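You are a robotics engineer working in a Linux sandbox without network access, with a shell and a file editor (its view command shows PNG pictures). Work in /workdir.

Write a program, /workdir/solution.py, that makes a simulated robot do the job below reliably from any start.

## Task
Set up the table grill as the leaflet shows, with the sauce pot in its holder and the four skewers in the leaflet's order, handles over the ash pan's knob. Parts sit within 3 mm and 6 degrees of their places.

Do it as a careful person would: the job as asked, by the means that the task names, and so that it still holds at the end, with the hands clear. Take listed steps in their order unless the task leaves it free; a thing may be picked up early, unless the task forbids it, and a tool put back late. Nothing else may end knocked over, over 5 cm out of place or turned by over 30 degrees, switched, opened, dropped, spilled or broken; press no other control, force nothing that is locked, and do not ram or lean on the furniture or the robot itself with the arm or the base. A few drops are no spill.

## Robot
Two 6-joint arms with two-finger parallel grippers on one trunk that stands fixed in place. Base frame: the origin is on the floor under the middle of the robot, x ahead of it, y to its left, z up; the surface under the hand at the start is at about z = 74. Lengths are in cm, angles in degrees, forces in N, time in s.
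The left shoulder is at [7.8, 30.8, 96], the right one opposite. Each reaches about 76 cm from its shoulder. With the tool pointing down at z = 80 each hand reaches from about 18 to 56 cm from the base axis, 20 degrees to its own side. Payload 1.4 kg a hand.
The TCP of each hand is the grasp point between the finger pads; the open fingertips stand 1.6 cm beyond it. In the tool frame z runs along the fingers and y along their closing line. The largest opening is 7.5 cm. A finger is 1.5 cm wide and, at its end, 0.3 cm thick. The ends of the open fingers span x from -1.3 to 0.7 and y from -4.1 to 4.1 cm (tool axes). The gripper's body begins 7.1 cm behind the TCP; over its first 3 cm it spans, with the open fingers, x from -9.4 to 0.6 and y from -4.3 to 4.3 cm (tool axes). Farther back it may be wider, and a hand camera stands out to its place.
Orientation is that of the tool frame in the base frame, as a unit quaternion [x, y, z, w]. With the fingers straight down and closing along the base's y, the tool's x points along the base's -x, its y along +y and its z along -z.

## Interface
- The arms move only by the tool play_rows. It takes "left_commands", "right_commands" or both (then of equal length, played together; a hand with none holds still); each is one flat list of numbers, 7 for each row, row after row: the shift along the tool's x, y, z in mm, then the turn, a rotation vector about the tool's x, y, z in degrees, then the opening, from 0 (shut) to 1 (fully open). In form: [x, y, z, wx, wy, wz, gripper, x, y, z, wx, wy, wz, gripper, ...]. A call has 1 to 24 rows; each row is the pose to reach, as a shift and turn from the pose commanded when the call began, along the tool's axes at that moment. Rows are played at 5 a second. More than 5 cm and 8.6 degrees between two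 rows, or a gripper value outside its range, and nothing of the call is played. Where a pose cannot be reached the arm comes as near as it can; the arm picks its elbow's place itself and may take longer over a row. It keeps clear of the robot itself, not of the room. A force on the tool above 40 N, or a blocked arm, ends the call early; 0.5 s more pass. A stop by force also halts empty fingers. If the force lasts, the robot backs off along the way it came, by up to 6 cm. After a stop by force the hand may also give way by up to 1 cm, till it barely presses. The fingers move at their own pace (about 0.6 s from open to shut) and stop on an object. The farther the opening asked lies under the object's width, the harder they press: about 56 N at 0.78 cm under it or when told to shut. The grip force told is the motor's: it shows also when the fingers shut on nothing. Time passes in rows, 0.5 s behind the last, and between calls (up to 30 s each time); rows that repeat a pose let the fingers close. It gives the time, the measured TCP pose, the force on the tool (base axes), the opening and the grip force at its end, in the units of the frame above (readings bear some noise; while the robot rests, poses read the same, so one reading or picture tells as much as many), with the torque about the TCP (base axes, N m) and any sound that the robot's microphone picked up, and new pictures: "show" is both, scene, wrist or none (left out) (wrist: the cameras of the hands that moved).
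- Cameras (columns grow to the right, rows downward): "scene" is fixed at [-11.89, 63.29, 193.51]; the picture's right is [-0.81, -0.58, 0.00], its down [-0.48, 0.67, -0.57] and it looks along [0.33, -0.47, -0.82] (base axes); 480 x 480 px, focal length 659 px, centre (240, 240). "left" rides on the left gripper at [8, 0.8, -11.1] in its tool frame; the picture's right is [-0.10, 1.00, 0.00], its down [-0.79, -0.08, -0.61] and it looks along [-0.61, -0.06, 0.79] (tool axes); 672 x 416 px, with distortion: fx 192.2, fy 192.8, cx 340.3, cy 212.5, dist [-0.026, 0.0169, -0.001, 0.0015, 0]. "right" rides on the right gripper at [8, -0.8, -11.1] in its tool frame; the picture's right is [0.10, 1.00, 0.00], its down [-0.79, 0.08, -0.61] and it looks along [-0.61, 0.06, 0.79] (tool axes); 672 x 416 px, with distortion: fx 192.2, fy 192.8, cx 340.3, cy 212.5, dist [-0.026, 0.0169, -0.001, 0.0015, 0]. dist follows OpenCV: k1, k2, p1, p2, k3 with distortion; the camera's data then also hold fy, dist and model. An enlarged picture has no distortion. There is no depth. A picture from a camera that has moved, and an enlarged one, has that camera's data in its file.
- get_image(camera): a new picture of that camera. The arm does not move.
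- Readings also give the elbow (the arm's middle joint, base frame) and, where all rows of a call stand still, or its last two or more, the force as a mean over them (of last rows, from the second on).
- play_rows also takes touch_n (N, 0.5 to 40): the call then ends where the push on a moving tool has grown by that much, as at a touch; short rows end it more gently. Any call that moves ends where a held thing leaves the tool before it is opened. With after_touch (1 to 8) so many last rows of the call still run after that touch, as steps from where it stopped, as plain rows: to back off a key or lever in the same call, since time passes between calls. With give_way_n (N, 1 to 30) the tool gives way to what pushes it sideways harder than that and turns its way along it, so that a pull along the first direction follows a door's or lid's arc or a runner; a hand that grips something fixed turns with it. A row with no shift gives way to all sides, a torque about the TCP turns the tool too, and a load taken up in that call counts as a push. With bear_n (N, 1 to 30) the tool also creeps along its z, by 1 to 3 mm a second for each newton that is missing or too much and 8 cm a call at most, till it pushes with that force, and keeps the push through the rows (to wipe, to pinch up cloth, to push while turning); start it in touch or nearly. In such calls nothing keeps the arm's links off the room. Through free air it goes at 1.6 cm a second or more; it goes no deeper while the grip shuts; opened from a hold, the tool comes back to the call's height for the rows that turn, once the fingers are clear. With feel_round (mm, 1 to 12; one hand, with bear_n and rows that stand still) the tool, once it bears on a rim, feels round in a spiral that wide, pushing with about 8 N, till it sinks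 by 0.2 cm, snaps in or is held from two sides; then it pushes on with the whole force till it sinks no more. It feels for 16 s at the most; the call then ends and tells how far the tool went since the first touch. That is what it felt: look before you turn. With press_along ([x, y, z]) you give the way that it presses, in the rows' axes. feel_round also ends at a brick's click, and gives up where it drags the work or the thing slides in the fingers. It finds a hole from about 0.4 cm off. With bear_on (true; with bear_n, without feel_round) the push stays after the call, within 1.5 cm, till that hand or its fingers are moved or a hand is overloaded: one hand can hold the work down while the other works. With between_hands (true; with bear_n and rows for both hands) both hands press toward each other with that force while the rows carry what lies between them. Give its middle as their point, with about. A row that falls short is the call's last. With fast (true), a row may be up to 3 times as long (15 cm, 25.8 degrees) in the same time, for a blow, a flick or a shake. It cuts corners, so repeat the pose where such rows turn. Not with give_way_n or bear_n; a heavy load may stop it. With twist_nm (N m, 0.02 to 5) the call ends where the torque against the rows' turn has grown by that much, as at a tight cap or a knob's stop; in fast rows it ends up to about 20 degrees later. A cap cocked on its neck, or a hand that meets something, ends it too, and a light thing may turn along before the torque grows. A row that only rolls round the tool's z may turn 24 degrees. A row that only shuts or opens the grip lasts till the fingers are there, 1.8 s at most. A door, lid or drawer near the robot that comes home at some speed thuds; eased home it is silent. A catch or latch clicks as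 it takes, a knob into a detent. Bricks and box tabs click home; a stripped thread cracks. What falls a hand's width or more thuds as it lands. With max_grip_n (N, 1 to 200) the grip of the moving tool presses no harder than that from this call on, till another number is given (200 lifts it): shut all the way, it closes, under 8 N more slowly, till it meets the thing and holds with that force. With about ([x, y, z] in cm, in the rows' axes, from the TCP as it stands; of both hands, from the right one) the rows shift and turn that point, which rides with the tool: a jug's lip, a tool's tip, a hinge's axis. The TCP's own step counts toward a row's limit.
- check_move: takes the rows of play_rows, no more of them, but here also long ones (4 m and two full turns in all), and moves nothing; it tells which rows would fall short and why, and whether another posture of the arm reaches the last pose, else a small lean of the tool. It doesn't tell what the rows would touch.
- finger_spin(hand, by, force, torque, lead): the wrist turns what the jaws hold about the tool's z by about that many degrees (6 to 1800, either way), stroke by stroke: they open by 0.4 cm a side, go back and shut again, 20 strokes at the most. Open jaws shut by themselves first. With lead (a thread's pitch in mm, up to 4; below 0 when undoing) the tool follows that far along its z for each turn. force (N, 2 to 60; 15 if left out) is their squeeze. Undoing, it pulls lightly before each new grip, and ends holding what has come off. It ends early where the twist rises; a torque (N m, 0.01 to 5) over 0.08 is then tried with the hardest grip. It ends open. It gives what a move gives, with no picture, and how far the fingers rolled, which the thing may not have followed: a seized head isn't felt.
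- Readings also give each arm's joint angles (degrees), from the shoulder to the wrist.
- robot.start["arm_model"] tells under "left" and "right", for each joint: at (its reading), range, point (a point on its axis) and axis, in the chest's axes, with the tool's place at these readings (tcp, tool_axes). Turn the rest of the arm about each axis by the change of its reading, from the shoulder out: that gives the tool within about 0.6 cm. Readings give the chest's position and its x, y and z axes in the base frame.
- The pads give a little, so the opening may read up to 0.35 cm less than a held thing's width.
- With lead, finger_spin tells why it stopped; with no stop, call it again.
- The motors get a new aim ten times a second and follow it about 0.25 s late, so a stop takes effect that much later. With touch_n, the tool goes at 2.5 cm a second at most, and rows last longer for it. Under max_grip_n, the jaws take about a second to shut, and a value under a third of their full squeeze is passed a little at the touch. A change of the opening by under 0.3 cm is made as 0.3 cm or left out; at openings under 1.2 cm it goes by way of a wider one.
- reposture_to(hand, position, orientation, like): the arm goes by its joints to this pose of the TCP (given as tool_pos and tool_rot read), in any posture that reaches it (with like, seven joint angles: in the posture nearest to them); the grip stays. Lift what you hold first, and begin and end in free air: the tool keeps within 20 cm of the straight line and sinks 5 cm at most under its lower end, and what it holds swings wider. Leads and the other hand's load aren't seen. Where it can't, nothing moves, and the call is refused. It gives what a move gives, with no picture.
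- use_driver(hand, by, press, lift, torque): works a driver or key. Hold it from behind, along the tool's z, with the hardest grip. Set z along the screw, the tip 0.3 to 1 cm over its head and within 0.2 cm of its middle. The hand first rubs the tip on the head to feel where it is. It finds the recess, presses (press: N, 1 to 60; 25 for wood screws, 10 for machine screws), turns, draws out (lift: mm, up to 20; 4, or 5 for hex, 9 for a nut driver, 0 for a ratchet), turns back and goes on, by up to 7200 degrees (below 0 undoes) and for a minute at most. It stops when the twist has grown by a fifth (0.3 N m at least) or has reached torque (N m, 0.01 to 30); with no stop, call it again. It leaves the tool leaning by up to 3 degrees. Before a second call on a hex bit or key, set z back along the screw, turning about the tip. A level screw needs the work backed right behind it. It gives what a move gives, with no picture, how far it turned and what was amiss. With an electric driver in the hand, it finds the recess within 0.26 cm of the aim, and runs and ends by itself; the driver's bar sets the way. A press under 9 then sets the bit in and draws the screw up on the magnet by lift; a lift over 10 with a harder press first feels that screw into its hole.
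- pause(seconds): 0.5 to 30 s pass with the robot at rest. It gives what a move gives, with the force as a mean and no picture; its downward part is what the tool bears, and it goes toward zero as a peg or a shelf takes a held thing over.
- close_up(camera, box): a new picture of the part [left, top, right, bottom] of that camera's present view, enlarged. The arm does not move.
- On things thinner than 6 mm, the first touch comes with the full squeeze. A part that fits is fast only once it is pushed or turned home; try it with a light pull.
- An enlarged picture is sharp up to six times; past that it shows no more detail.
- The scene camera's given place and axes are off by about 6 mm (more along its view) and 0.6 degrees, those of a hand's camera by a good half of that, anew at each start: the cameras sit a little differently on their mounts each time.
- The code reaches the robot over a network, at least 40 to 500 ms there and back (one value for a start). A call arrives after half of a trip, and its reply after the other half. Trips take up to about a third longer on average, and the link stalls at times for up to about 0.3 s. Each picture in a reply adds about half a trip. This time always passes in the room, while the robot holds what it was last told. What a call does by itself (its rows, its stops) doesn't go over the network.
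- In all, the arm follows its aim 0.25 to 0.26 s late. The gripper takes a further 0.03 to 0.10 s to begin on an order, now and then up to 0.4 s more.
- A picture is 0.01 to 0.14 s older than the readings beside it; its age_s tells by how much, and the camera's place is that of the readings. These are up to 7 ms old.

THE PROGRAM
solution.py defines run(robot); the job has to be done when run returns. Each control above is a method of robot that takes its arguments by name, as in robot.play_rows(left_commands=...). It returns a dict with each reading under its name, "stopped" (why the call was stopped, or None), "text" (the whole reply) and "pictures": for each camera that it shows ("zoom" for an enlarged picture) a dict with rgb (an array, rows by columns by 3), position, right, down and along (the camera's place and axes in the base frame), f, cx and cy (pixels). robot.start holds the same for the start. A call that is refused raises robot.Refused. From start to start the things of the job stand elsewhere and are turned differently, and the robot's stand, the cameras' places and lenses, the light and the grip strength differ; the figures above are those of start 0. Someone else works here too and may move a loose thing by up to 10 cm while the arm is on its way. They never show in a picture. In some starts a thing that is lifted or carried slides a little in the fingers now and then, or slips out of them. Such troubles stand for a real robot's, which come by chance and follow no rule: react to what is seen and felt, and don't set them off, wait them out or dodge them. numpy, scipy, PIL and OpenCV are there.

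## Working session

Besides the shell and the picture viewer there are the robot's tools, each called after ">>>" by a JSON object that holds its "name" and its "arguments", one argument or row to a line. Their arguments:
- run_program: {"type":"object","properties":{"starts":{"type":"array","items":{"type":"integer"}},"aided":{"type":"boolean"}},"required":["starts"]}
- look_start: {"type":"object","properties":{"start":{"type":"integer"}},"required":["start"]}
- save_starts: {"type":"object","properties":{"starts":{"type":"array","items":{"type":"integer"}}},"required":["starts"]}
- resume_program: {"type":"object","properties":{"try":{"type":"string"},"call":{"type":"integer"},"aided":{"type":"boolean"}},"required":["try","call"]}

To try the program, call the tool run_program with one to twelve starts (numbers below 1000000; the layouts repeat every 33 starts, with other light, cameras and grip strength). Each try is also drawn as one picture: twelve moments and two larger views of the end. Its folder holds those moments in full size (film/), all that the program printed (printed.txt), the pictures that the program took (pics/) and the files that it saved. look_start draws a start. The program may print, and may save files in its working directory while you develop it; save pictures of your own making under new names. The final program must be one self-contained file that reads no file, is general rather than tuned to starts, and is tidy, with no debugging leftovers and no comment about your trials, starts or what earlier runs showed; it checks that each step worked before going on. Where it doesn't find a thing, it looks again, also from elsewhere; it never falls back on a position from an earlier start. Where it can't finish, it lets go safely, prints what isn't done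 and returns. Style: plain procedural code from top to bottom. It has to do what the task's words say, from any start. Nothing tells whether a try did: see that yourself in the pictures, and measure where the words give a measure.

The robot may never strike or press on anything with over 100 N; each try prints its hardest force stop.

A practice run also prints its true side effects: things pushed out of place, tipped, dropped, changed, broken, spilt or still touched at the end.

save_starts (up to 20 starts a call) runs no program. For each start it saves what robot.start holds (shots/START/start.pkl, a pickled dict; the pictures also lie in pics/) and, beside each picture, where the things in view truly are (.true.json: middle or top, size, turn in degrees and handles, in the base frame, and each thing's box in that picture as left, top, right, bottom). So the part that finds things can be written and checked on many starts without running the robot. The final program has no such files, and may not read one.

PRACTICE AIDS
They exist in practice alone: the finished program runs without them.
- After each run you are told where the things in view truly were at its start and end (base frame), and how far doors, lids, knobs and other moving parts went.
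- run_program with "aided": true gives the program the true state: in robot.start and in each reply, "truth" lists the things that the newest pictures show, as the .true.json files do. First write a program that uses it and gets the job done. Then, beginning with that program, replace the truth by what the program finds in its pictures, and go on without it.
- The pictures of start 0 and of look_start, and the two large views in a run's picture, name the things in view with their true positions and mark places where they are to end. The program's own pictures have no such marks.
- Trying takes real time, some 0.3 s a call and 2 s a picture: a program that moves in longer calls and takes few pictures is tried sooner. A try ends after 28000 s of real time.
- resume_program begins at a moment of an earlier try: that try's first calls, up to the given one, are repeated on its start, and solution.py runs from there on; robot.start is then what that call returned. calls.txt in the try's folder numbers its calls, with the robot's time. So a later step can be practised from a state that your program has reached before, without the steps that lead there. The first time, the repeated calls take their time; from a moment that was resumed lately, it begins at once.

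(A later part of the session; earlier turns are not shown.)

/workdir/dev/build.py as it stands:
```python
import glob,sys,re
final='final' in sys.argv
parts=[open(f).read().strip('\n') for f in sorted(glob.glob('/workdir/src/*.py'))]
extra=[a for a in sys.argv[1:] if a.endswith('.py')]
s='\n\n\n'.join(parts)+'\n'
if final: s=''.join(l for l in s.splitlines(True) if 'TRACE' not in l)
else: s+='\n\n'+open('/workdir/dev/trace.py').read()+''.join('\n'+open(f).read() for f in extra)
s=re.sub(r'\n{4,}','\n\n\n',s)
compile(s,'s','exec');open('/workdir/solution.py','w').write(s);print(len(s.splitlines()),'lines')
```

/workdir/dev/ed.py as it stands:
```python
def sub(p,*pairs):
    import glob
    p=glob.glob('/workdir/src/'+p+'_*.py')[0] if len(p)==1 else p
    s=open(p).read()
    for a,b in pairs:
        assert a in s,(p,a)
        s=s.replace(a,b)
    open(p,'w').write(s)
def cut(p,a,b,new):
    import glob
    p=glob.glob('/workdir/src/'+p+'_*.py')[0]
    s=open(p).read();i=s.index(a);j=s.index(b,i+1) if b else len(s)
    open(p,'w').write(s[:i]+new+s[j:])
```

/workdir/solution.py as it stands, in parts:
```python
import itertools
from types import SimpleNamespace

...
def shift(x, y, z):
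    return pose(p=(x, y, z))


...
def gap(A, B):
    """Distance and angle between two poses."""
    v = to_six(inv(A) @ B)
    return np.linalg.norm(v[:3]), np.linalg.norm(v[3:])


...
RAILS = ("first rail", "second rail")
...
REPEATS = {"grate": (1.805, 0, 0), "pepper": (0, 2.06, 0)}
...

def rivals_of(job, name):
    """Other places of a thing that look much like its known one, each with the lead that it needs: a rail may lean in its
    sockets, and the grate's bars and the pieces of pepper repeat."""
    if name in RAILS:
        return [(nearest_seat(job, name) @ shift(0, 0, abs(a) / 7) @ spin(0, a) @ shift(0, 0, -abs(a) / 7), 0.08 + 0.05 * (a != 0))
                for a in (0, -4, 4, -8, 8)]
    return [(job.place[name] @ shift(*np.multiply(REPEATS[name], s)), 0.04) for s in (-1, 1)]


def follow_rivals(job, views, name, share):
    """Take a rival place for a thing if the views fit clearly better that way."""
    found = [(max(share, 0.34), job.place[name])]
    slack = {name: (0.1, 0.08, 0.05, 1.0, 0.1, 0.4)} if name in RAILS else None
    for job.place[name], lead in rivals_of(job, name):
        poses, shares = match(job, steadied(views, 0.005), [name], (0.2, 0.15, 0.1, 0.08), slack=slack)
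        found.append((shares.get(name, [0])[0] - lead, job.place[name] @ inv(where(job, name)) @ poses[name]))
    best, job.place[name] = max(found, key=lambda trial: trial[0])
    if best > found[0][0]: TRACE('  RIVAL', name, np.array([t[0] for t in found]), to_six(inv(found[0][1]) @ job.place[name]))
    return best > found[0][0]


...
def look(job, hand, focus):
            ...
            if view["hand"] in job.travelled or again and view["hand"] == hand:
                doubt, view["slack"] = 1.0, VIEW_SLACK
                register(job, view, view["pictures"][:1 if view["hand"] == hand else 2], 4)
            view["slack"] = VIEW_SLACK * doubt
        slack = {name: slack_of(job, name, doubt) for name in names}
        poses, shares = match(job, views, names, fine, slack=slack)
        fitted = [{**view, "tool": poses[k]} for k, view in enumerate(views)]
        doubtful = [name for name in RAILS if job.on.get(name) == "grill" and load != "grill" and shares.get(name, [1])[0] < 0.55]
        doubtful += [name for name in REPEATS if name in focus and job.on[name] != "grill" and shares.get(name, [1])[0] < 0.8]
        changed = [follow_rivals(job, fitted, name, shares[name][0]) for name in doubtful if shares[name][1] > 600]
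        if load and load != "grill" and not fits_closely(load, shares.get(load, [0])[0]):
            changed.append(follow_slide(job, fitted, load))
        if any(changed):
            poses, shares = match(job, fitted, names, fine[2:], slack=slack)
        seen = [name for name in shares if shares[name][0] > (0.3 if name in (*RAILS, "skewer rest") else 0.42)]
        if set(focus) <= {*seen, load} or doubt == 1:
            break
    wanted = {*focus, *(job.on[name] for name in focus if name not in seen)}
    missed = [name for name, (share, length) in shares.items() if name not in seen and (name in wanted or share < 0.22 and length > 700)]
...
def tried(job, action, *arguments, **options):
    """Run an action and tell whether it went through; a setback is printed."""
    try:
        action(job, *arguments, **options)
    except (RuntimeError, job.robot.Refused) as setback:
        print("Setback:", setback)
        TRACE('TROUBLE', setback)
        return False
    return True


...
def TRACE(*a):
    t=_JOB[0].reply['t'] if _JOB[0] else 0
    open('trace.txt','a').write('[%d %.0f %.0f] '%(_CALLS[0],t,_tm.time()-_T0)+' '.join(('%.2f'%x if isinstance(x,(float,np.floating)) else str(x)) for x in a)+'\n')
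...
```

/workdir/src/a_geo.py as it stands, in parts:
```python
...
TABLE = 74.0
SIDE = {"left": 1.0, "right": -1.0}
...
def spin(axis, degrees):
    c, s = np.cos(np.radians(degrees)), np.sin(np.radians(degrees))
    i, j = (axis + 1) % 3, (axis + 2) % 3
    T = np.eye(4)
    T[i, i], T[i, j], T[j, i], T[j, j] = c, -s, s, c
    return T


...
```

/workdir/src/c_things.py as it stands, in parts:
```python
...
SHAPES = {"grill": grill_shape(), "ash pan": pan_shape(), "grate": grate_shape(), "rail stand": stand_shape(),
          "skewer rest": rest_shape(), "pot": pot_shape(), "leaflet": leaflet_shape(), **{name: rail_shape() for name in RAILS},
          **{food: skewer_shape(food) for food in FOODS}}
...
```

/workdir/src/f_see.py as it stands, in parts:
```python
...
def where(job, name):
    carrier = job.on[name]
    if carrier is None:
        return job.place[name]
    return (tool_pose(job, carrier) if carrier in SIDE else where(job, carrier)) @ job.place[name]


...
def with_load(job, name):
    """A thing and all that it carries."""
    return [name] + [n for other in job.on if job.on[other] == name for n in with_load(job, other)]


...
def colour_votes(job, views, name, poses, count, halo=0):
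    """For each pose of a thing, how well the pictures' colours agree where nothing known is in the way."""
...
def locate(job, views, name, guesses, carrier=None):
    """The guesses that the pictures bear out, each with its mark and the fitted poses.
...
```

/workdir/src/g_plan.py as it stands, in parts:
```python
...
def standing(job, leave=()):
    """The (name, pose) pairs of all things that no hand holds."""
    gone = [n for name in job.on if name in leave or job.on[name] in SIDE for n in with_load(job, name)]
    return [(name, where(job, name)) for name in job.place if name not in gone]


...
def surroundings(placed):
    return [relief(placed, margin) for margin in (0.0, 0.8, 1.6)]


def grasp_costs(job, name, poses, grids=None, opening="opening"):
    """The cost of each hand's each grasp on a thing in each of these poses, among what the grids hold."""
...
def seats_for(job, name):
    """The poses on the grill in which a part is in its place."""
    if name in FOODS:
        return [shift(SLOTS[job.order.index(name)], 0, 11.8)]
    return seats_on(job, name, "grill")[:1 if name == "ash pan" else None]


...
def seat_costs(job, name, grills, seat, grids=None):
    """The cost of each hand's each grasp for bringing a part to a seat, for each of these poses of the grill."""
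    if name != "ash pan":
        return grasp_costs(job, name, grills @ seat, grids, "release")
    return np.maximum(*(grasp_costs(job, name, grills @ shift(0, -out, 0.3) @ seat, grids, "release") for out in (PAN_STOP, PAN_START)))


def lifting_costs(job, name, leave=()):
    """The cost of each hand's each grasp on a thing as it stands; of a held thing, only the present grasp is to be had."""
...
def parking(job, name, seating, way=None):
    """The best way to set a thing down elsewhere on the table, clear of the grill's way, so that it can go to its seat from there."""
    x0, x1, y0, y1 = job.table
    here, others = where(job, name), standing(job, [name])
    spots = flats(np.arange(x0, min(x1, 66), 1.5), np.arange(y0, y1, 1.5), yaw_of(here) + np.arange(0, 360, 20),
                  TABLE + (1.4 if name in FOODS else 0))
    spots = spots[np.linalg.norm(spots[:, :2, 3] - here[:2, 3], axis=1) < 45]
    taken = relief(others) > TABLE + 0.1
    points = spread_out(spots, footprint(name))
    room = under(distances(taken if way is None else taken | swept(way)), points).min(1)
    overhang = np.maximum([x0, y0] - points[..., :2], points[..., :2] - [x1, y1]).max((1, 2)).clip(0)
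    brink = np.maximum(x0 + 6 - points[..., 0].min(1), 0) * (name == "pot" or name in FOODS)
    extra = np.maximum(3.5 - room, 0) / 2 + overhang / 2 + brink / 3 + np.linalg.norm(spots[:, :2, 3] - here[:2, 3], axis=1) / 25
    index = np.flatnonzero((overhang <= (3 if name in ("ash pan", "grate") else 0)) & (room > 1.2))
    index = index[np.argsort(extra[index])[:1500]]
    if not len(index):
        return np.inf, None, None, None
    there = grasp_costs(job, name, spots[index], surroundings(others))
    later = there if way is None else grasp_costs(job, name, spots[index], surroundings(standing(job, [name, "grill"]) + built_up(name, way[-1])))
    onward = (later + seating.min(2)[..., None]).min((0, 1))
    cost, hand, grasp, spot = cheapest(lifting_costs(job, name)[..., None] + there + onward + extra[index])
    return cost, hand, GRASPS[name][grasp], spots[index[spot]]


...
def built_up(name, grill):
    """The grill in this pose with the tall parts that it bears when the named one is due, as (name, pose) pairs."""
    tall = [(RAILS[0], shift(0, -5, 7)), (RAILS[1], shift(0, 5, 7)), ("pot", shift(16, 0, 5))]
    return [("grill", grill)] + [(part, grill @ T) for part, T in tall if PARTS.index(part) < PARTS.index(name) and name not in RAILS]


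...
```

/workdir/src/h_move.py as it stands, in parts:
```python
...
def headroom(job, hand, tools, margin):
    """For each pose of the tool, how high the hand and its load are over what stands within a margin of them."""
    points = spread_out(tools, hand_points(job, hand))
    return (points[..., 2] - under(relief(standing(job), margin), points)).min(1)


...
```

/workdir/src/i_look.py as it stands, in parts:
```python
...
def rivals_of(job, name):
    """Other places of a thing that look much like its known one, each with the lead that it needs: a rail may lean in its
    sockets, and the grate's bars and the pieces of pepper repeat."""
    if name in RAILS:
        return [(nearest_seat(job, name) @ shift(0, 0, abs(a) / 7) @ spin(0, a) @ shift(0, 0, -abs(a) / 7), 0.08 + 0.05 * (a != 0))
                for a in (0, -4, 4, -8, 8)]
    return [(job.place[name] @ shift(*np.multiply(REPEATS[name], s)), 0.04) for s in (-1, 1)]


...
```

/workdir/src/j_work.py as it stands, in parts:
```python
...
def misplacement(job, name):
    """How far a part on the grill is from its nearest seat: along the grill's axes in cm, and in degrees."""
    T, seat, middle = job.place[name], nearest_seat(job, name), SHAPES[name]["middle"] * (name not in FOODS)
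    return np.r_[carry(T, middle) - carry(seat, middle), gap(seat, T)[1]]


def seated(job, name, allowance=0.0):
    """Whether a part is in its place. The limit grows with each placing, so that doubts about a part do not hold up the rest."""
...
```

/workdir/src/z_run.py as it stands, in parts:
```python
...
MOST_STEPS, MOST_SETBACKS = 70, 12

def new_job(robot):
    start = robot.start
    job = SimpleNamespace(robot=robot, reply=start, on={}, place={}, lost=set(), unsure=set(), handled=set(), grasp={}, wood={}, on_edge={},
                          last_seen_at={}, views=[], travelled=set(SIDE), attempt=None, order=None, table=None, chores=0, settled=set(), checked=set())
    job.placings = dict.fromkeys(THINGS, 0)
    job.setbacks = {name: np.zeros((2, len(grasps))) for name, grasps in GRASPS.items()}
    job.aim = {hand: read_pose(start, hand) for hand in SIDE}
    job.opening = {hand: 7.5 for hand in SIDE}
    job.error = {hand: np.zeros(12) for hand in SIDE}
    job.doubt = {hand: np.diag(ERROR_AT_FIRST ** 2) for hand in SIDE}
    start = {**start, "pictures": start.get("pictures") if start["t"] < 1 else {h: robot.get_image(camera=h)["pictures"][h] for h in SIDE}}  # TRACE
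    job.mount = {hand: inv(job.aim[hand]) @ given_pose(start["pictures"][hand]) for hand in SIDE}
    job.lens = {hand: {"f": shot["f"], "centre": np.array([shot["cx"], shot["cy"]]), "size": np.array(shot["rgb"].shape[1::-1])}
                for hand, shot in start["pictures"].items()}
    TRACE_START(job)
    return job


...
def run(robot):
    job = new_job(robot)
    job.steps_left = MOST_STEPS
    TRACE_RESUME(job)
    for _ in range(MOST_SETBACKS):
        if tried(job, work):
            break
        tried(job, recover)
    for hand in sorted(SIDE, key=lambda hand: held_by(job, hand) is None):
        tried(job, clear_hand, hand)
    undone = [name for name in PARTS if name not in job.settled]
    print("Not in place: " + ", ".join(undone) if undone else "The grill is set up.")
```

```bash
cd /workdir/dev; cat > /tmp/e.py <<'E'
from ed import *
sub('i',
('''def rivals_of(job, name):
''','''def rivals_of(job, name, length):
'''),
('''    return [(job.place[name] @ shift(*np.multiply(REPEATS[name], s)), 0.04) for s in (-1, 1)]
''','''    return [(job.place[name] @ shift(*np.multiply(REPEATS[name], s)), abs(s) * (0.022 + 60 / length)) for s in (0, -1, 1)]
'''),
('''def follow_rivals(job, views, name, share):
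''','''def follow_rivals(job, views, name, share, length):
'''),
('''lead in rivals_of(job, name):''','''lead in rivals_of(job, name, length):'''),
('''    if best > found[0][0]: TRACE(''','''    if gap(found[0][1], job.place[name])[0] > 1 or name in RAILS and best > found[0][0]: TRACE('''),
('''        doubtful += [name for name in REPEATS if name in focus and job.on[name] != "grill" and shares.get(name, [1])[0] < 0.8]
        changed = [follow_rivals(job, fitted, name, shares[name][0]) for name in doubtful if shares[name][1] > 600]
''','''        doubtful += [name for name in REPEATS if name in focus and name in shares and job.on[name] != "grill"]
        changed = [follow_rivals(job, fitted, name, *shares[name]) for name in doubtful if shares[name][1] > 600]
'''))
sub('z',
('''    except (RuntimeError, job.robot.Refused) as setback:
''','''    except (RuntimeError, ValueError, LookupError, job.robot.Refused) as setback:
'''),
('''        TRACE('TROUBLE', setback)
''','''        TRACE('TROUBLE', setback, '' if isinstance(setback, RuntimeError) else __import__('traceback').format_exc())
'''))
sub('a',
('''import itertools
''','''"""Set up the table grill as its leaflet shows: ash pan, grate, both rails, sauce pot, then the skewers in the printed order.

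The things are found and followed by fitting their shapes to the edges in the hand cameras' pictures. The same fits tell where
each hand truly is, so every grasp and every placing is corrected by sight, and looked at again before the next step begins.
"""
import itertools
'''))
E
./py /tmp/e.py; cd ..; python3 dev/build.py final; python3 -m pyflakes solution.py 2>&1 | head; awk '{ if (length($0)>150) n++ } END {print n, "lines over 150"}' solution.py; awk '{print length($0)}' solution.py | sort -n | tail -3; grep -n -i -E "trace|pickle|open\(|truth|start [0-9]|debug" solution.py; python3 - <<'E'
import ast,re
s=open('/workdir/solution.py').read(); t=ast.parse(s)
names=[n.name for n in t.body if isinstance(n,ast.FunctionDef)]+[x.id for n in t.body if isinstance(n,ast.Assign) for tg in n.targets for x in ast.walk(tg) if isinstance(x,ast.Name)]
print('unused',[n for n in names if len(re.findall(r'\b'+n+r'\b',s))<2])
for f in t.body:
    if isinstance(f,ast.FunctionDef):
        st={x.id for x in ast.walk(f) if isinstance(x,ast.Name) and isinstance(x.ctx,ast.Store)}|{a.arg for a in f.args.args}
        ld={x.id for x in ast.walk(f) if isinstance(x,ast.Name) and isinstance(x.ctx,ast.Load)}
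        if st-ld-{'_'}: print(f.name,st-ld-{'_'})
E
```

```text
2298 lines
python3.13: No module named pyflakes
5 lines over 150
151
158
172
unused []
```

```bash
cd /workdir; awk 'length($0)>140 {print FILENAME": "$0}' src/*.py | grep -v TRACE | cut -c1-200
```

```text
src/f_see.py:     sightings = [(picture, k, name, SHAPES[name], [(view["cover"], k)] + [(SHAPES[n], n) for n in job.place if n != name and n not in job.lost])
src/f_see.py:         found.append((max([(t.mark, t.poses) for t in locate(job, [view], "grill", guesses)] + [(0, None)], key=lambda pair: pair[0]), view))
src/f_see.py:             seats = seats[::2] if name in RAILS else seats[np.argsort(-colour_votes(job, views, name, seats, 100))[:6 if name == "ash pan" else 2]]
src/g_plan.py:         grasps = [(shift(0, y, 0) @ spin(1, lean) @ pinch((0, 0, 0.5), h, t), 1.58, 3.1, (-9.4 - y) / 4 + abs(t) / 35 + abs(lean) / 25 + (h < 0) / 3)
src/g_plan.py: EXTREMES = np.array([(x, y * s, z) for x, y, z in ((0.6, 4.1, 1.6), (-1.3, 4.1, 1.6), (1, 5.4, -4.5), (-5.4, 5.4, -4.5), (-10, 6.4, -6.9), (10.3, 2, -11), (10.3, 2, -13.5))
src/g_plan.py:     return np.concatenate([seat_costs(job, name, grill[None], seat, grids) for seat in seats_for(job, name)], 2) + job.setbacks[name][..., None]
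src/g_plan.py:     later = there if way is None else grasp_costs(job, name, spots[index], surroundings(standing(job, [name, "grill"]) + built_up(name, way[-1])))
src/g_plan.py:     hemmed = [name for name in PARTS if job.on[name] is None and lifting_costs(job, name, ["grill"]).min() < np.inf == lifting_costs(job, name).min()]
src/h_move.py:                       for x in (24, 30, 36) for z in (102, 107) for heading in (-20, 0, 20, 40) for lean in (0, 15) for tilt in (10, 25, 40)])
src/h_move.py:     costs = reach_cost(job, hand, tools, 0) - (tools @ job.mount[hand])[:, 2, 3] / 5 + np.where(headroom(job, hand, tools, 4) > 5, 0, np.inf)
src/i_look.py:     slides = np.array([shift(x, 0, z) @ spin(1, a) for x in np.arange(-0.9, 1, 0.3) for z in np.arange(-0.9, 1.6, 0.3) for a in np.arange(-30, 31, 2)])
src/i_look.py:     for turn, target in enumerate(last + [np.array([x, y, TABLE]) for x, y in ((45, -45), (45, -8), (45, 30), (65, 15), (65, -30), (30, -20))]):
src/j_work.py:     lead, grill, grids = shift(0, min(knob[1], -9.8) + 8.3, min(knob[2] - 2.9, 0)), where(job, "grill"), surroundings(standing(job, ["ash pan"]))
src/j_work.py:     pushes = np.array([shift(0, -10.25 if lean == 0 else -10.05, 2.55) @ spin(0, lean) @ pinch((0, 0, 1.55), heading, tilt) for lean, heading, tilt in kinds])
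src/j_work.py:             lifting = np.minimum(grasp_costs(job, "grate", way, grids).min((0, 1)), np.hypot(way[:, 0, 3] - 6, np.abs(way[:, 1, 3]) - 30) / 4)
src/z_run.py:                           last_seen_at={}, views=[], travelled=set(SIDE), attempt=None, order=None, table=None, chores=0, settled=set(), checked=set())
src/z_run.py:     if job.on[name] == "grill" and np.all(np.abs(misplacement(job, name)) < (0.8, 0.8, 0.5, 20)) and (job.placings[name] % 3 or job.on_edge.get(name)):
src/z_run.py:     job.settled -= job.lost - set(with_load(job, "grill")) | {name for name in RAILS if not seated(job, name, 0.2) and "grill" not in job.lost}
```

```bash
cd /workdir/dev; cat > /tmp/e.py <<'E'
from ed import *
sub('f',
('''    sightings = [(picture, k, name, SHAPES[name], [(view["cover"], k)] + [(SHAPES[n], n) for n in job.place if n != name and n not in job.lost])
''','''    solid = [n for n in job.place if n not in job.lost]
    sightings = [(picture, k, name, SHAPES[name], [(view["cover"], k)] + [(SHAPES[n], n) for n in solid if n != name])
'''),
('''        found.append((max([(t.mark, t.poses) for t in locate(job, [view], "grill", guesses)] + [(0, None)], key=lambda pair: pair[0]), view))
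''','''        marked = [(trial.mark, trial.poses) for trial in locate(job, [view], "grill", guesses)]
        found.append((max(marked + [(0, None)], key=lambda pair: pair[0]), view))
'''),
('''            seats = seats[::2] if name in RAILS else seats[np.argsort(-colour_votes(job, views, name, seats, 100))[:6 if name == "ash pan" else 2]]
''','''            if name in RAILS:
                seats = seats[::2]
            else:
                seats = seats[np.argsort(-colour_votes(job, views, name, seats, 100))[:6 if name == "ash pan" else 2]]
'''))
sub('g',
('''1.58, 3.1, (-9.4 - y) / 4 + abs(t) / 35 + abs(lean) / 25 + (h < 0) / 3)
''','''1.58, 3.1,
                   (-9.4 - y) / 4 + abs(t) / 35 + abs(lean) / 25 + (h < 0) / 3)
'''),
('''(-5.4, 5.4, -4.5), (-10, 6.4, -6.9), (10.3, 2, -11), (10.3, 2, -13.5))
                     for s in (-1, 1)])''','''(-5.4, 5.4, -4.5),
                                                   (-10, 6.4, -6.9), (10.3, 2, -11), (10.3, 2, -13.5)) for s in (-1, 1)])'''),
('''    return np.concatenate([seat_costs(job, name, grill[None], seat, grids) for seat in seats_for(job, name)], 2) + job.setbacks[name][..., None]
''','''    costs = [seat_costs(job, name, grill[None], seat, grids) for seat in seats_for(job, name)]
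    return np.concatenate(costs, 2) + job.setbacks[name][..., None]
'''),
('''    there = grasp_costs(job, name, spots[index], surroundings(others))
    later = there if way is None else grasp_costs(job, name, spots[index], surroundings(standing(job, [name, "grill"]) + built_up(name, way[-1])))
''','''    later = there = grasp_costs(job, name, spots[index], surroundings(others))
    if way is not None:
        later = grasp_costs(job, name, spots[index], surroundings(standing(job, [name, "grill"]) + built_up(name, way[-1])))
'''),
('''job.on[name] is None and lifting_costs(job, name, ["grill"]).min() < np.inf == lifting_costs(job, name).min()]
''','''job.on[name] is None
              and lifting_costs(job, name, ["grill"]).min() < np.inf == lifting_costs(job, name).min()]
'''))
sub('h',
('''for heading in (-20, 0, 20, 40) for lean in (0, 15) for tilt in (10, 25, 40)])
''','''for heading in (-20, 0, 20, 40)
                      for lean in (0, 15) for tilt in (10, 25, 40)])
'''),
('''[:, 2, 3] / 5 + np.where(headroom(job, hand, tools, 4) > 5, 0, np.inf)
''','''[:, 2, 3] / 5
    costs[headroom(job, hand, tools, 4) <= 5] = np.inf
'''))
sub('i',
('''spin(1, a) for x in np.arange(-0.9, 1, 0.3) for z''','''spin(1, a)
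                       for x in np.arange(-0.9, 1, 0.3) for z'''),
('''    for turn, target in enumerate(last + [np.array([x, y, TABLE]) for x, y in ((45, -45), (45, -8), (45, 30), (65, 15), (65, -30), (30, -20))]):
''','''    all_over = [np.array([x, y, TABLE]) for x, y in ((45, -45), (45, -8), (45, 30), (65, 15), (65, -30), (30, -20))]
    for turn, target in enumerate(last + all_over):
'''))
sub('j',
('''    lead, grill, grids = shift(0, min(knob[1], -9.8) + 8.3, min(knob[2] - 2.9, 0)), where(job, "grill"), surroundings(standing(job, ["ash pan"]))
''','''    lead = shift(0, min(knob[1], -9.8) + 8.3, min(knob[2] - 2.9, 0))
    grill, grids = where(job, "grill"), surroundings(standing(job, ["ash pan"]))
'''),
('''heading, tilt) for lean, heading, tilt in kinds])''','''heading, tilt)
                       for lean, heading, tilt in kinds])'''),
('''            lifting = np.minimum(grasp_costs(job, "grate", way, grids).min((0, 1)), np.hypot(way[:, 0, 3] - 6, np.abs(way[:, 1, 3]) - 30) / 4)
''','''            from_shoulder = np.hypot(way[:, 0, 3] - 6, np.abs(way[:, 1, 3]) - 30)
            lifting = np.minimum(grasp_costs(job, "grate", way, grids).min((0, 1)), from_shoulder / 4)
'''))
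sub('z',
('''def new_job(robot):
    start = robot.start
    job = SimpleNamespace(robot=robot, reply=start, on={}, place={}, lost=set(), unsure=set(), handled=set(), grasp={}, wood={}, on_edge={},
                          last_seen_at={}, views=[], travelled=set(SIDE), attempt=None, order=None, table=None, chores=0, settled=set(), checked=set())
''','''def new_job(robot):
    """All that the program knows: of the things, of its hands and cameras, and of how far the job has come."""
    start = robot.start
    job = SimpleNamespace(robot=robot, reply=start, on={}, place={}, lost=set(), unsure=set(), handled=set(), on_edge={}, order=None,
                          table=None, views=[], wood={}, grasp={}, last_seen_at={}, travelled=set(SIDE), attempt=None, chores=0,
                          settled=set(), checked=set(), steps_left=MOST_STEPS)
'''),
('''    job.steps_left = MOST_STEPS
''',''),
('''    if job.on[name] == "grill" and np.all(np.abs(misplacement(job, name)) < (0.8, 0.8, 0.5, 20)) and (job.placings[name] % 3 or job.on_edge.get(name)):
''','''    nearly = job.on[name] == "grill" and np.all(np.abs(misplacement(job, name)) < (0.8, 0.8, 0.5, 20))
    if nearly and (job.placings[name] % 3 or job.on_edge.get(name)):
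'''),
('''    job.settled -= job.lost - set(with_load(job, "grill")) | {name for name in RAILS if not seated(job, name, 0.2) and "grill" not in job.lost}
''','''    job.settled -= job.lost - set(with_load(job, "grill"))
    job.settled -= {name for name in RAILS if not seated(job, name, 0.2) and "grill" not in job.lost}
'''))
E
./py /tmp/e.py; cd ..; awk 'length($0)>140 {print FILENAME": "$0}' src/*.py | grep -v TRACE | cut -c1-200; python3 dev/build.py; cp -r src dev/src_bak9
```

```text
2400 lines
```

>>> {"name": "run_program", "arguments": {
  "starts": [122,131,132,133,134,135,136,137,138,139,140,143],
  "aided": true
}}

```text
start 122: the program ran to its end; ended at 2373 s after 992 calls; force stops 1, the hardest at 40 N; side effects: none; picture: runs/035_start122/film.png
truly, at the start (base frame, cm): table grill middle [42.2, -9.4, 78.6], turned 175.0 degrees; ash pan middle [32.0, 10.6, 75.4], turned -109.0 degrees; fire grate middle [59.7, 13.5, 75.6], turned -38.0 degrees; notched rail middle [43.6, 33.6, 77.4], turned 8.0 degrees; notched rail middle [44.3, 29.2, 77.4], turned 8.0 degrees; sausage skewer middle [30.6, -52.8, 77.3], turned -103.0 degrees; maize skewer middle [31.0, -29.5, 75.4], turned -48.0 degrees; pepper skewer middle [29.5, -57.4, 77.3], turned -103.0 degrees; cheese skewer middle [31.7, -48.1, 77.3], turned -103.0 degrees; sauce pot middle [50.2, -35.9, 76.2], turned -6.0 degrees; skewer rest middle [34.5, -51.2, 76.3], turned -103.0 degrees; rail stand middle [43.9, 31.4, 75.0], turned -82.0 degrees
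truly, at the end (base frame, cm): table grill middle [46.1, -12.0, 78.6], turned -63.0 degrees; ash pan middle [42.9, -10.4, 76.8], turned -63.0 degrees; fire grate middle [44.8, -9.4, 80.2], turned -63.0 degrees; notched rail middle [40.5, -11.4, 84.0], turned -63.0 degrees; notched rail middle [38.7, -9.4, 82.9], turned -64.0 degrees; sausage skewer middle [30.6, -52.8, 77.3], turned -103.0 degrees; maize skewer middle [48.2, -52.8, 75.4], turned 153.0 degrees; pepper skewer middle [29.5, -57.4, 77.3], turned -103.0 degrees; cheese skewer middle [31.7, -48.1, 77.3], turned -103.0 degrees; sauce pot middle [52.1, -23.6, 81.2], turned -31.0 degrees; skewer rest middle [34.5, -51.2, 76.3], turned -103.0 degrees; rail stand middle [43.4, 31.4, 75.0], turned -82.0 degrees
Setback: the left arm was stopped: stopped in row 12 (left hand): the force on the tool passed its limit at 40 N (the readings are from after the stop); the commanded pose is now the measured one
Setback: the first rail does not go into its place
Setback: the first rail is not seen where it was
Setback: the first rail is not seen where it was
Setback: the fingers did not get the second rail
Setback: the fingers did not get the second rail
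Setback: the first rail is not to be found
Setback: the first rail is not to be found
Setback: the first rail is not to be found
Setback: the first rail is not to be found
Setback: the first rail is not seen where it was
Setback: the first rail is not to be found
Not in place: first rail, second rail, sausage, maize, pepper, cheese

start 131: the program ran to its end; ended at 1574 s after 675 calls; force stops 0; side effects: none; picture: runs/035_start131/film.png
truly, at the start (base frame, cm): table grill middle [46.4, -13.7, 78.6], turned -89.0 degrees; ash pan middle [41.0, 15.2, 75.4], turned -7.0 degrees; fire grate middle [66.5, 4.9, 75.6], turned 113.0 degrees; notched rail middle [51.4, 37.3, 77.4], turned -13.0 degrees; notched rail middle [50.5, 33.0, 77.4], turned -13.0 degrees; sausage skewer middle [44.6, -45.9, 77.3], turned -85.0 degrees; maize skewer middle [43.8, -36.3, 77.3], turned -85.0 degrees; pepper skewer middle [45.1, -50.7, 77.3], turned -85.0 degrees; cheese skewer middle [44.2, -41.1, 77.3], turned -85.0 degrees; sauce pot middle [34.7, -8.1, 76.2], turned -90.0 degrees; rail stand middle [50.9, 35.2, 75.0], turned -103.0 degrees; skewer rest middle [47.8, -43.2, 76.3], turned -85.0 degrees; leaflet middle [72.8, -31.9, 87.3], turned -93.0 degrees
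truly, at the end (base frame, cm): table grill middle [38.5, -13.3, 78.6], turned -88.0 degrees; ash pan middle [36.2, -10.3, 76.8], turned -89.0 degrees; fire grate middle [38.4, -10.2, 80.2], turned 91.0 degrees; notched rail middle [43.5, -10.2, 84.0], turned -88.0 degrees; notched rail middle [33.5, -10.4, 84.0], turned -88.0 degrees; sausage skewer middle [34.7, -3.2, 85.7], turned -88.0 degrees; maize skewer middle [34.8, -8.0, 85.7], turned -88.0 degrees; pepper skewer middle [35.0, -12.8, 85.7], turned -88.0 degrees; cheese skewer middle [35.2, -17.5, 85.7], turned -88.0 degrees; sauce pot middle [38.9, -26.2, 81.2], turned -173.0 degrees; rail stand middle [50.1, 35.0, 75.0], turned -103.0 degrees; skewer rest middle [47.9, -43.2, 76.3], turned -85.0 degrees
The grill is set up.

start 132: the program ran to its end; ended at 1544 s after 668 calls; force stops 0; side effects: none; picture: runs/035_start132/film.png
truly, at the start (base frame, cm): table grill middle [45.3, -13.5, 78.6], turned -89.0 degrees; ash pan middle [34.4, 17.0, 75.4], turned -164.0 degrees; fire grate middle [65.2, 10.8, 75.6], turned 103.0 degrees; notched rail middle [35.1, 35.5, 77.4], turned 3.0 degrees; notched rail middle [35.3, 31.1, 77.4], turned 3.0 degrees; sausage skewer middle [42.1, -46.2, 77.3], turned -79.0 degrees; maize skewer middle [40.3, -36.7, 77.3], turned -79.0 degrees; pepper skewer middle [43.0, -50.9, 77.3], turned -79.0 degrees; cheese skewer middle [41.2, -41.4, 77.3], turned -79.0 degrees; sauce pot middle [28.0, -3.9, 76.2], turned 14.0 degrees; skewer rest middle [45.0, -43.2, 76.3], turned -79.0 degrees; rail stand middle [35.2, 33.3, 75.0], turned -87.0 degrees; leaflet middle [70.2, -38.1, 87.3], turned -88.0 degrees
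truly, at the end (base frame, cm): table grill middle [46.7, -13.9, 78.6], turned -71.0 degrees; ash pan middle [43.6, -11.5, 76.8], turned -71.0 degrees; fire grate middle [45.7, -11.0, 80.2], turned -71.0 degrees; notched rail middle [50.5, -9.4, 84.0], turned -71.0 degrees; notched rail middle [41.1, -12.6, 84.0], turned -71.0 degrees; sausage skewer middle [40.2, -5.4, 85.7], turned -71.0 degrees; maize skewer middle [41.8, -9.8, 85.7], turned -71.0 degrees; pepper skewer middle [43.3, -14.5, 85.7], turned -71.0 degrees; cheese skewer middle [44.8, -19.0, 85.7], turned -71.0 degrees; sauce pot middle [51.1, -26.1, 81.2], turned 17.0 degrees; rail stand middle [35.0, 33.2, 75.0], turned -87.0 degrees; skewer rest middle [45.0, -43.1, 76.3], turned -79.0 degrees
Setback: the ash pan is not seen where it was
Setback: the left arm was stopped: stopped in row 10 (left hand): the held thing left the tool; the commanded pose is now the measured one
The grill is set up.

start 133: the program ran to its end; ended at 1376 s after 605 calls; force stops 0; side effects: none; picture: runs/035_start133/film.png
truly, at the start (base frame, cm): table grill middle [48.1, -8.3, 78.6], turned 6.0 degrees; ash pan middle [43.5, 12.2, 75.4], turned -78.0 degrees; fire grate middle [65.5, 13.6, 75.6], turned -171.0 degrees; notched rail middle [52.1, 32.6, 77.4], turned -12.0 degrees; notched rail middle [51.2, 28.3, 77.4], turned -12.0 degrees; sausage skewer middle [46.4, -53.2, 77.3], turned -92.0 degrees; maize skewer middle [46.7, -43.6, 77.3], turned -92.0 degrees; pepper skewer middle [46.3, -58.0, 77.3], turned -92.0 degrees; cheese skewer middle [46.6, -48.4, 77.3], turned -92.0 degrees; sauce pot middle [47.8, -20.9, 76.2], turned -95.0 degrees; rail stand middle [51.6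, 30.4, 75.0], turned -102.0 degrees; skewer rest middle [49.9, -50.9, 76.3], turned -92.0 degrees
truly, at the end (base frame, cm): table grill middle [47.2, -3.1, 78.6], turned -57.0 degrees; ash pan middle [43.8, -1.7, 76.8], turned -57.0 degrees; fire grate middle [45.7, -0.6, 80.2], turned 123.0 degrees; notched rail middle [49.8, 2.3, 84.0], turned -57.0 degrees; notched rail middle [41.4, -3.2, 84.0], turned -57.0 degrees; sausage skewer middle [38.8, 3.6, 85.7], turned -57.0 degrees; maize skewer middle [41.4, -0.3, 85.7], turned -57.0 degrees; pepper skewer middle [43.9, -4.3, 85.7], turned -57.0 degrees; cheese skewer middle [46.6, -8.3, 85.7], turned -57.0 degrees; sauce pot middle [54.3, -13.8, 81.2], turned 9.0 degrees; skewer rest middle [49.9, -50.9, 76.3], turned -92.0 degrees; rail stand middle [51.1, 30.4, 75.0], turned -102.0 degrees
The grill is set up.

start 134: the program ran to its end; ended at 1257 s after 583 calls; force stops 0; side effects: none; picture: runs/035_start134/film.png
truly, at the start (base frame, cm): table grill middle [53.3, -22.7, 78.6], turned 4.0 degrees; ash pan middle [44.7, 9.1, 75.4], turned -75.0 degrees; fire grate middle [70.0, 7.5, 75.6], turned -160.0 degrees; notched rail middle [48.7, 28.9, 77.4], turned -8.0 degrees; notched rail middle [48.0, 24.5, 77.4], turned -8.0 degrees; sausage skewer middle [46.5, -60.6, 77.3], turned -98.0 degrees; maize skewer middle [47.8, -51.1, 77.3], turned -98.0 degrees; pepper skewer middle [45.8, -65.3, 77.3], turned -98.0 degrees; cheese skewer middle [47.1, -55.8, 77.3], turned -98.0 degrees; sauce pot middle [52.3, -38.8, 76.2], turned -128.0 degrees; rail stand middle [48.3, 26.7, 75.0], turned -98.0 degrees; skewer rest middle [50.2, -58.7, 76.3], turned -98.0 degrees
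truly, at the end (base frame, cm): table grill middle [48.0, -14.3, 78.6], turned -57.0 degrees; ash pan middle [44.6, -13.0, 76.8], turned -57.0 degrees; fire grate middle [46.4, -11.8, 80.2], turned 123.0 degrees; notched rail middle [50.6, -9.0, 84.0], turned -57.0 degrees; notched rail middle [42.2, -14.5, 84.0], turned -57.0 degrees; sausage skewer middle [39.6, -7.5, 85.7], turned -57.0 degrees; maize skewer middle [42.2, -11.5, 85.7], turned -57.0 degrees; pepper skewer middle [44.7, -15.6, 85.7], turned -57.0 degrees; cheese skewer middle [47.5, -19.5, 85.7], turned -57.0 degrees; sauce pot middle [55.1, -25.2, 81.2], turned -142.0 degrees; rail stand middle [47.4, 26.8, 75.0], turned -98.0 degrees; skewer rest middle [50.2, -58.7, 76.3], turned -98.0 degrees
Setback: the ash pan is not seen where it was
The grill is set up.

start 135: the program ran to its end; ended at 1266 s after 577 calls; force stops 0; side effects: none; picture: runs/035_start135/film.png
truly, at the start (base frame, cm): table grill middle [45.7, -3.5, 78.6], turned 178.0 degrees; ash pan middle [34.6, 27.5, 75.4], turned 179.0 degrees; fire grate middle [55.8, 25.7, 75.6], turned 9.0 degrees; notched rail middle [40.7, 46.9, 77.4], turned 6.0 degrees; notched rail middle [41.1, 42.5, 77.4], turned 6.0 degrees; sausage skewer middle [40.4, -38.2, 77.3], turned -121.0 degrees; maize skewer middle [45.3, -30.0, 77.3], turned -121.0 degrees; pepper skewer middle [37.9, -42.4, 77.3], turned -121.0 degrees; cheese skewer middle [42.8, -34.1, 77.3], turned -121.0 degrees; sauce pot middle [38.6, 10.3, 76.2], turned 7.0 degrees; skewer rest middle [44.6, -37.9, 76.3], turned -121.0 degrees; rail stand middle [40.9, 44.7, 75.0], turned -84.0 degrees
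truly, at the end (base frame, cm): table grill middle [45.7, -9.4, 78.6], turned -60.0 degrees; ash pan middle [42.4, -8.0, 76.8], turned -60.0 degrees; fire grate middle [44.3, -6.8, 80.2], turned -60.0 degrees; notched rail middle [39.9, -9.3, 84.0], turned -60.0 degrees; notched rail middle [48.5, -4.3, 84.0], turned -60.0 degrees; sausage skewer middle [37.7, -2.2, 85.7], turned -60.0 degrees; maize skewer middle [40.0, -6.5, 85.7], turned -60.0 degrees; pepper skewer middle [42.4, -10.5, 85.7], turned -60.0 degrees; cheese skewer middle [44.9, -14.7, 85.7], turned -60.0 degrees; sauce pot middle [52.3, -20.6, 81.2], turned 85.0 degrees; rail stand middle [40.6, 44.6, 75.0], turned -85.0 degrees; skewer rest middle [44.6, -37.9, 76.3], turned -121.0 degrees
Setback: the grate is not seen where it was
The grill is set up.

start 136: the program ran to its end; ended at 1600 s after 693 calls; force stops 0; side effects: none; picture: runs/035_start136/film.png
truly, at the start (base frame, cm): table grill middle [50.6, -23.6, 78.6], turned 82.0 degrees; ash pan middle [42.8, 4.4, 75.4], turned -80.0 degrees; fire grate middle [64.3, 3.1, 75.6], turned -9.0 degrees; notched rail middle [50.0, 23.5, 77.4], turned 0.0 degrees; notched rail middle [50.1, 19.1, 77.4], turned 0.0 degrees; sausage skewer middle [38.4, -57.4, 77.3], turned -88.0 degrees; maize skewer middle [38.0, -47.8, 77.3], turned -88.0 degrees; pepper skewer middle [38.5, -62.2, 77.3], turned -88.0 degrees; cheese skewer middle [38.2, -52.6, 77.3], turned -88.0 degrees; sauce pot middle [37.7, -15.6, 76.2], turned 89.0 degrees; skewer rest middle [41.7, -54.8, 76.3], turned -88.0 degrees; rail stand middle [50.0, 21.3, 75.0], turned -90.0 degrees
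truly, at the end (base frame, cm): table grill middle [48.5, -21.7, 78.6], turned -59.0 degrees; ash pan middle [45.2, -20.3, 76.8], turned -59.0 degrees; fire grate middle [47.0, -19.1, 80.2], turned -59.0 degrees; notched rail middle [51.2, -16.4, 84.0], turned -59.0 degrees; notched rail middle [42.7, -21.6, 84.0], turned -59.0 degrees; sausage skewer middle [40.4, -14.6, 85.7], turned -59.0 degrees; maize skewer middle [42.7, -18.7, 85.7], turned -59.0 degrees; pepper skewer middle [45.2, -22.8, 85.7], turned -59.0 degrees; cheese skewer middle [47.7, -26.9, 85.7], turned -59.0 degrees; sauce pot middle [55.4, -32.8, 81.2], turned -135.0 degrees; skewer rest middle [41.7, -54.8, 76.3], turned -88.0 degrees; rail stand middle [48.4, 21.4, 75.0], turned -89.0 degrees
Setback: the grate does not go into its place
Setback: row 1 steps farther than a row can; nothing moved
The grill is set up.

start 137: the program ran to its end; ended at 1431 s after 596 calls; force stops 0; side effects: none; picture: runs/035_start137/film.png
truly, at the start (base frame, cm): table grill middle [43.3, -11.4, 78.6], turned -92.0 degrees; ash pan middle [39.9, 16.4, 75.4], turned -96.0 degrees; fire grate middle [62.8, 14.6, 75.6], turned -168.0 degrees; notched rail middle [41.7, 34.4, 77.4], turned -7.0 degrees; notched rail middle [41.2, 30.1, 77.4], turned -7.0 degrees; sausage skewer middle [40.5, -49.4, 77.3], turned -72.0 degrees; maize skewer middle [37.5, -40.3, 77.3], turned -72.0 degrees; pepper skewer middle [42.0, -53.9, 77.3], turned -72.0 degrees; cheese skewer middle [39.0, -44.8, 77.3], turned -72.0 degrees; sauce pot middle [30.0, -12.0, 76.2], turned -90.0 degrees; rail stand middle [41.5, 32.2, 75.0], turned -97.0 degrees; skewer rest middle [43.0, -46.0, 76.3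], turned -72.0 degrees; leaflet middle [66.3, -40.8, 87.3], turned -94.0 degrees
truly, at the end (base frame, cm): table grill middle [48.7, -11.7, 78.6], turned -73.0 degrees; ash pan middle [45.7, -9.4, 76.8], turned -73.0 degrees; fire grate middle [47.9, -8.8, 80.2], turned 108.0 degrees; notched rail middle [52.5, -7.3, 84.0], turned -73.0 degrees; notched rail middle [43.1, -10.3, 84.0], turned -73.0 degrees; sausage skewer middle [42.3, -2.9, 85.7], turned -73.0 degrees; maize skewer middle [43.9, -7.4, 85.7], turned -73.0 degrees; pepper skewer middle [45.3, -12.2, 85.7], turned -73.0 degrees; cheese skewer middle [46.7, -16.6, 85.7], turned -73.0 degrees; sauce pot middle [52.7, -24.1, 81.2], turned -148.0 degrees; rail stand middle [41.0, 32.3, 75.0], turned -97.0 degrees; skewer rest middle [43.0, -46.0, 76.3], turned -72.0 degrees; leaflet middle [66.3, -40.8, 87.3], turned -94.0 degrees
The grill is set up.

start 138: the program ran to its end; ended at 1405 s after 626 calls; force stops 0; side effects: none; picture: runs/035_start138/film.png
truly, at the start (base frame, cm): table grill middle [47.8, -9.2, 78.6], turned 2.0 degrees; ash pan middle [34.6, 7.9, 75.4], turned -90.0 degrees; fire grate middle [61.6, 14.6, 75.6], turned 54.0 degrees; notched rail middle [41.9, 39.7, 77.4], turned 2.0 degrees; notched rail middle [42.1, 35.3, 77.4], turned 2.0 degrees; sausage skewer middle [36.3, -49.1, 77.3], turned -80.0 degrees; maize skewer middle [34.6, -39.6, 77.3], turned -80.0 degrees; pepper skewer middle [37.1, -53.8, 77.3], turned -80.0 degrees; cheese skewer middle [35.5, -44.3, 77.3], turned -80.0 degrees; sauce pot middle [38.7, -28.7, 76.2], turned -17.0 degrees; rail stand middle [42.0, 37.5, 75.0], turned -88.0 degrees; skewer rest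 middle [39.3, -46.1, 76.3], turned -80.0 degrees
truly, at the end (base frame, cm): table grill middle [46.2, -11.7, 78.6], turned -57.0 degrees; ash pan middle [42.8, -10.4, 76.8], turned -57.0 degrees; fire grate middle [44.6, -9.2, 80.2], turned -56.0 degrees; notched rail middle [48.7, -6.4, 84.0], turned -57.0 degrees; notched rail middle [40.4, -12.0, 84.0], turned -57.0 degrees; sausage skewer middle [37.7, -5.0, 85.7], turned -57.0 degrees; maize skewer middle [40.4, -9.0, 85.7], turned -57.0 degrees; pepper skewer middle [43.0, -13.0, 85.7], turned -57.0 degrees; cheese skewer middle [45.6, -17.1, 85.7], turned -57.0 degrees; sauce pot middle [53.5, -22.5, 81.2], turned 80.0 degrees; skewer rest middle [39.3, -46.1, 76.3], turned -80.0 degrees; rail stand middle [41.5, 37.4, 75.0], turned -88.0 degrees
Setback: the ash pan is not seen where it was
Setback: the ash pan is not seen where it was
The grill is set up.

start 139: the program ran to its end; ended at 1447 s after 622 calls; force stops 0; side effects: none; picture: runs/035_start139/film.png
truly, at the start (base frame, cm): table grill middle [56.6, -8.4, 78.6], turned 83.0 degrees; ash pan middle [43.1, 18.3, 75.4], turned -90.0 degrees; fire grate middle [61.3, 21.2, 75.6], turned -106.0 degrees; notched rail middle [52.6, 43.4, 77.4], turned 0.0 degrees; notched rail middle [52.6, 39.0, 77.4], turned 0.0 degrees; sausage skewer middle [45.1, -43.3, 77.3], turned -87.0 degrees; maize skewer middle [44.5, -33.7, 77.3], turned -87.0 degrees; pepper skewer middle [45.4, -48.1, 77.3], turned -87.0 degrees; cheese skewer middle [44.8, -38.5, 77.3], turned -87.0 degrees; sauce pot middle [34.9, -7.8, 76.2], turned 171.0 degrees; rail stand middle [52.6, 41.2, 75.0], turned -90.0 degrees; skewer rest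 middle [48.4, -40.7, 76.3], turned -87.0 degrees
truly, at the end (base frame, cm): table grill middle [44.8, -10.5, 78.6], turned -81.0 degrees; ash pan middle [42.2, -7.6, 76.8], turned -81.0 degrees; fire grate middle [44.4, -7.5, 80.2], turned -82.0 degrees; notched rail middle [49.3, -6.7, 84.0], turned -81.0 degrees; notched rail middle [39.5, -8.2, 84.0], turned -81.0 degrees; sausage skewer middle [39.9, -0.9, 85.7], turned -81.0 degrees; maize skewer middle [40.6, -5.6, 85.7], turned -81.0 degrees; pepper skewer middle [41.4, -10.3, 85.7], turned -81.0 degrees; cheese skewer middle [42.0, -15.1, 85.7], turned -81.0 degrees; sauce pot middle [46.8, -23.2, 81.2], turned -12.0 degrees; rail stand middle [52.1, 41.1, 75.0], turned -90.0 degrees; skewer rest middle [48.4, -40.7, 76.3], turned -87.0 degrees
The grill is set up.

start 140: the program ran to its end; ended at 1637 s after 673 calls; force stops 0; side effects: none; picture: runs/035_start140/film.png
truly, at the start (base frame, cm): table grill middle [42.5, -9.0, 78.6], turned 175.0 degrees; ash pan middle [33.9, 11.8, 75.4], turned -177.0 degrees; fire grate middle [57.6, 15.4, 75.6], turned -157.0 degrees; notched rail middle [50.5, 36.5, 77.4], turned 10.0 degrees; notched rail middle [51.3, 32.1, 77.4], turned 10.0 degrees; sausage skewer middle [45.4, -47.1, 77.3], turned -102.0 degrees; maize skewer middle [47.3, -37.7, 77.3], turned -102.0 degrees; pepper skewer middle [44.4, -51.8, 77.3], turned -102.0 degrees; cheese skewer middle [46.3, -42.4, 77.3], turned -102.0 degrees; sauce pot middle [38.6, -28.0, 76.2], turned 153.0 degrees; rail stand middle [50.9, 34.3, 75.0], turned -80.0 degrees; skewer rest middle [49.2, -45.5, 76.3], turned -102.0 degrees
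truly, at the end (base frame, cm): table grill middle [46.9, -11.3, 78.6], turned -63.0 degrees; ash pan middle [43.7, -9.7, 76.8], turned -63.0 degrees; fire grate middle [45.5, -8.5, 80.2], turned 116.0 degrees; notched rail middle [50.1, -6.3, 84.0], turned -63.0 degrees; notched rail middle [41.1, -10.8, 84.0], turned -63.0 degrees; sausage skewer middle [39.2, -3.8, 85.7], turned -64.0 degrees; maize skewer middle [41.3, -8.0, 85.7], turned -64.0 degrees; pepper skewer middle [43.5, -12.3, 85.7], turned -64.0 degrees; cheese skewer middle [45.6, -16.5, 85.7], turned -64.0 degrees; sauce pot middle [52.6, -22.9, 81.2], turned 107.0 degrees; rail stand middle [49.8, 34.2, 75.0], turned -80.0 degrees; skewer rest middle [49.2, -45.5, 76.3], turned -102.0 degrees
The grill is set up.

start 143: the program ran to its end; ended at 2042 s after 886 calls; force stops 0; side effects: none; picture: runs/035_start143/film.png
truly, at the start (base frame, cm): table grill middle [56.9, -20.0, 78.6], turned -1.0 degrees; ash pan middle [50.8, 7.5, 75.4], turned 89.0 degrees; fire grate middle [74.5, 6.6, 75.6], turned 40.0 degrees; notched rail middle [54.3, 29.3, 77.4], turned 0.0 degrees; notched rail middle [54.3, 24.9, 77.4], turned 0.0 degrees; sausage skewer middle [47.9, -58.6, 77.3], turned -124.0 degrees; maize skewer middle [53.3, -50.7, 77.3], turned -124.0 degrees; pepper skewer middle [45.2, -62.6, 77.3], turned -124.0 degrees; cheese skewer middle [50.6, -54.7, 77.3], turned -124.0 degrees; sauce pot middle [46.2, -7.2, 76.2], turned 2.0 degrees; rail stand middle [54.3, 27.1, 75.0], turned -90.0 degrees; skewer rest middle [52.1, -58.6, 76.3], turned -124.0 degrees
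truly, at the end (base frame, cm): table grill middle [51.0, -18.8, 78.6], turned -61.0 degrees; ash pan middle [47.7, -17.2, 76.8], turned -61.0 degrees; fire grate middle [49.6, -16.2, 80.2], turned 119.0 degrees; notched rail middle [53.9, -13.7, 84.0], turned -61.0 degrees; notched rail middle [45.1, -18.4, 84.0], turned -61.0 degrees; sausage skewer middle [42.9, -11.5, 85.7], turned -61.0 degrees; maize skewer middle [45.5, -15.5, 85.7], turned -62.0 degrees; pepper skewer middle [47.7, -19.9, 85.7], turned -62.0 degrees; cheese skewer middle [50.0, -24.1, 85.7], turned -62.0 degrees; sauce pot middle [57.1, -30.2, 81.2], turned -107.0 degrees; skewer rest middle [52.1, -58.6, 76.3], turned -124.0 degrees; rail stand middle [52.7, 27.1, 75.0], turned -90.0 degrees
Setback: the fingers do not get round the pot
The grill is set up.
```

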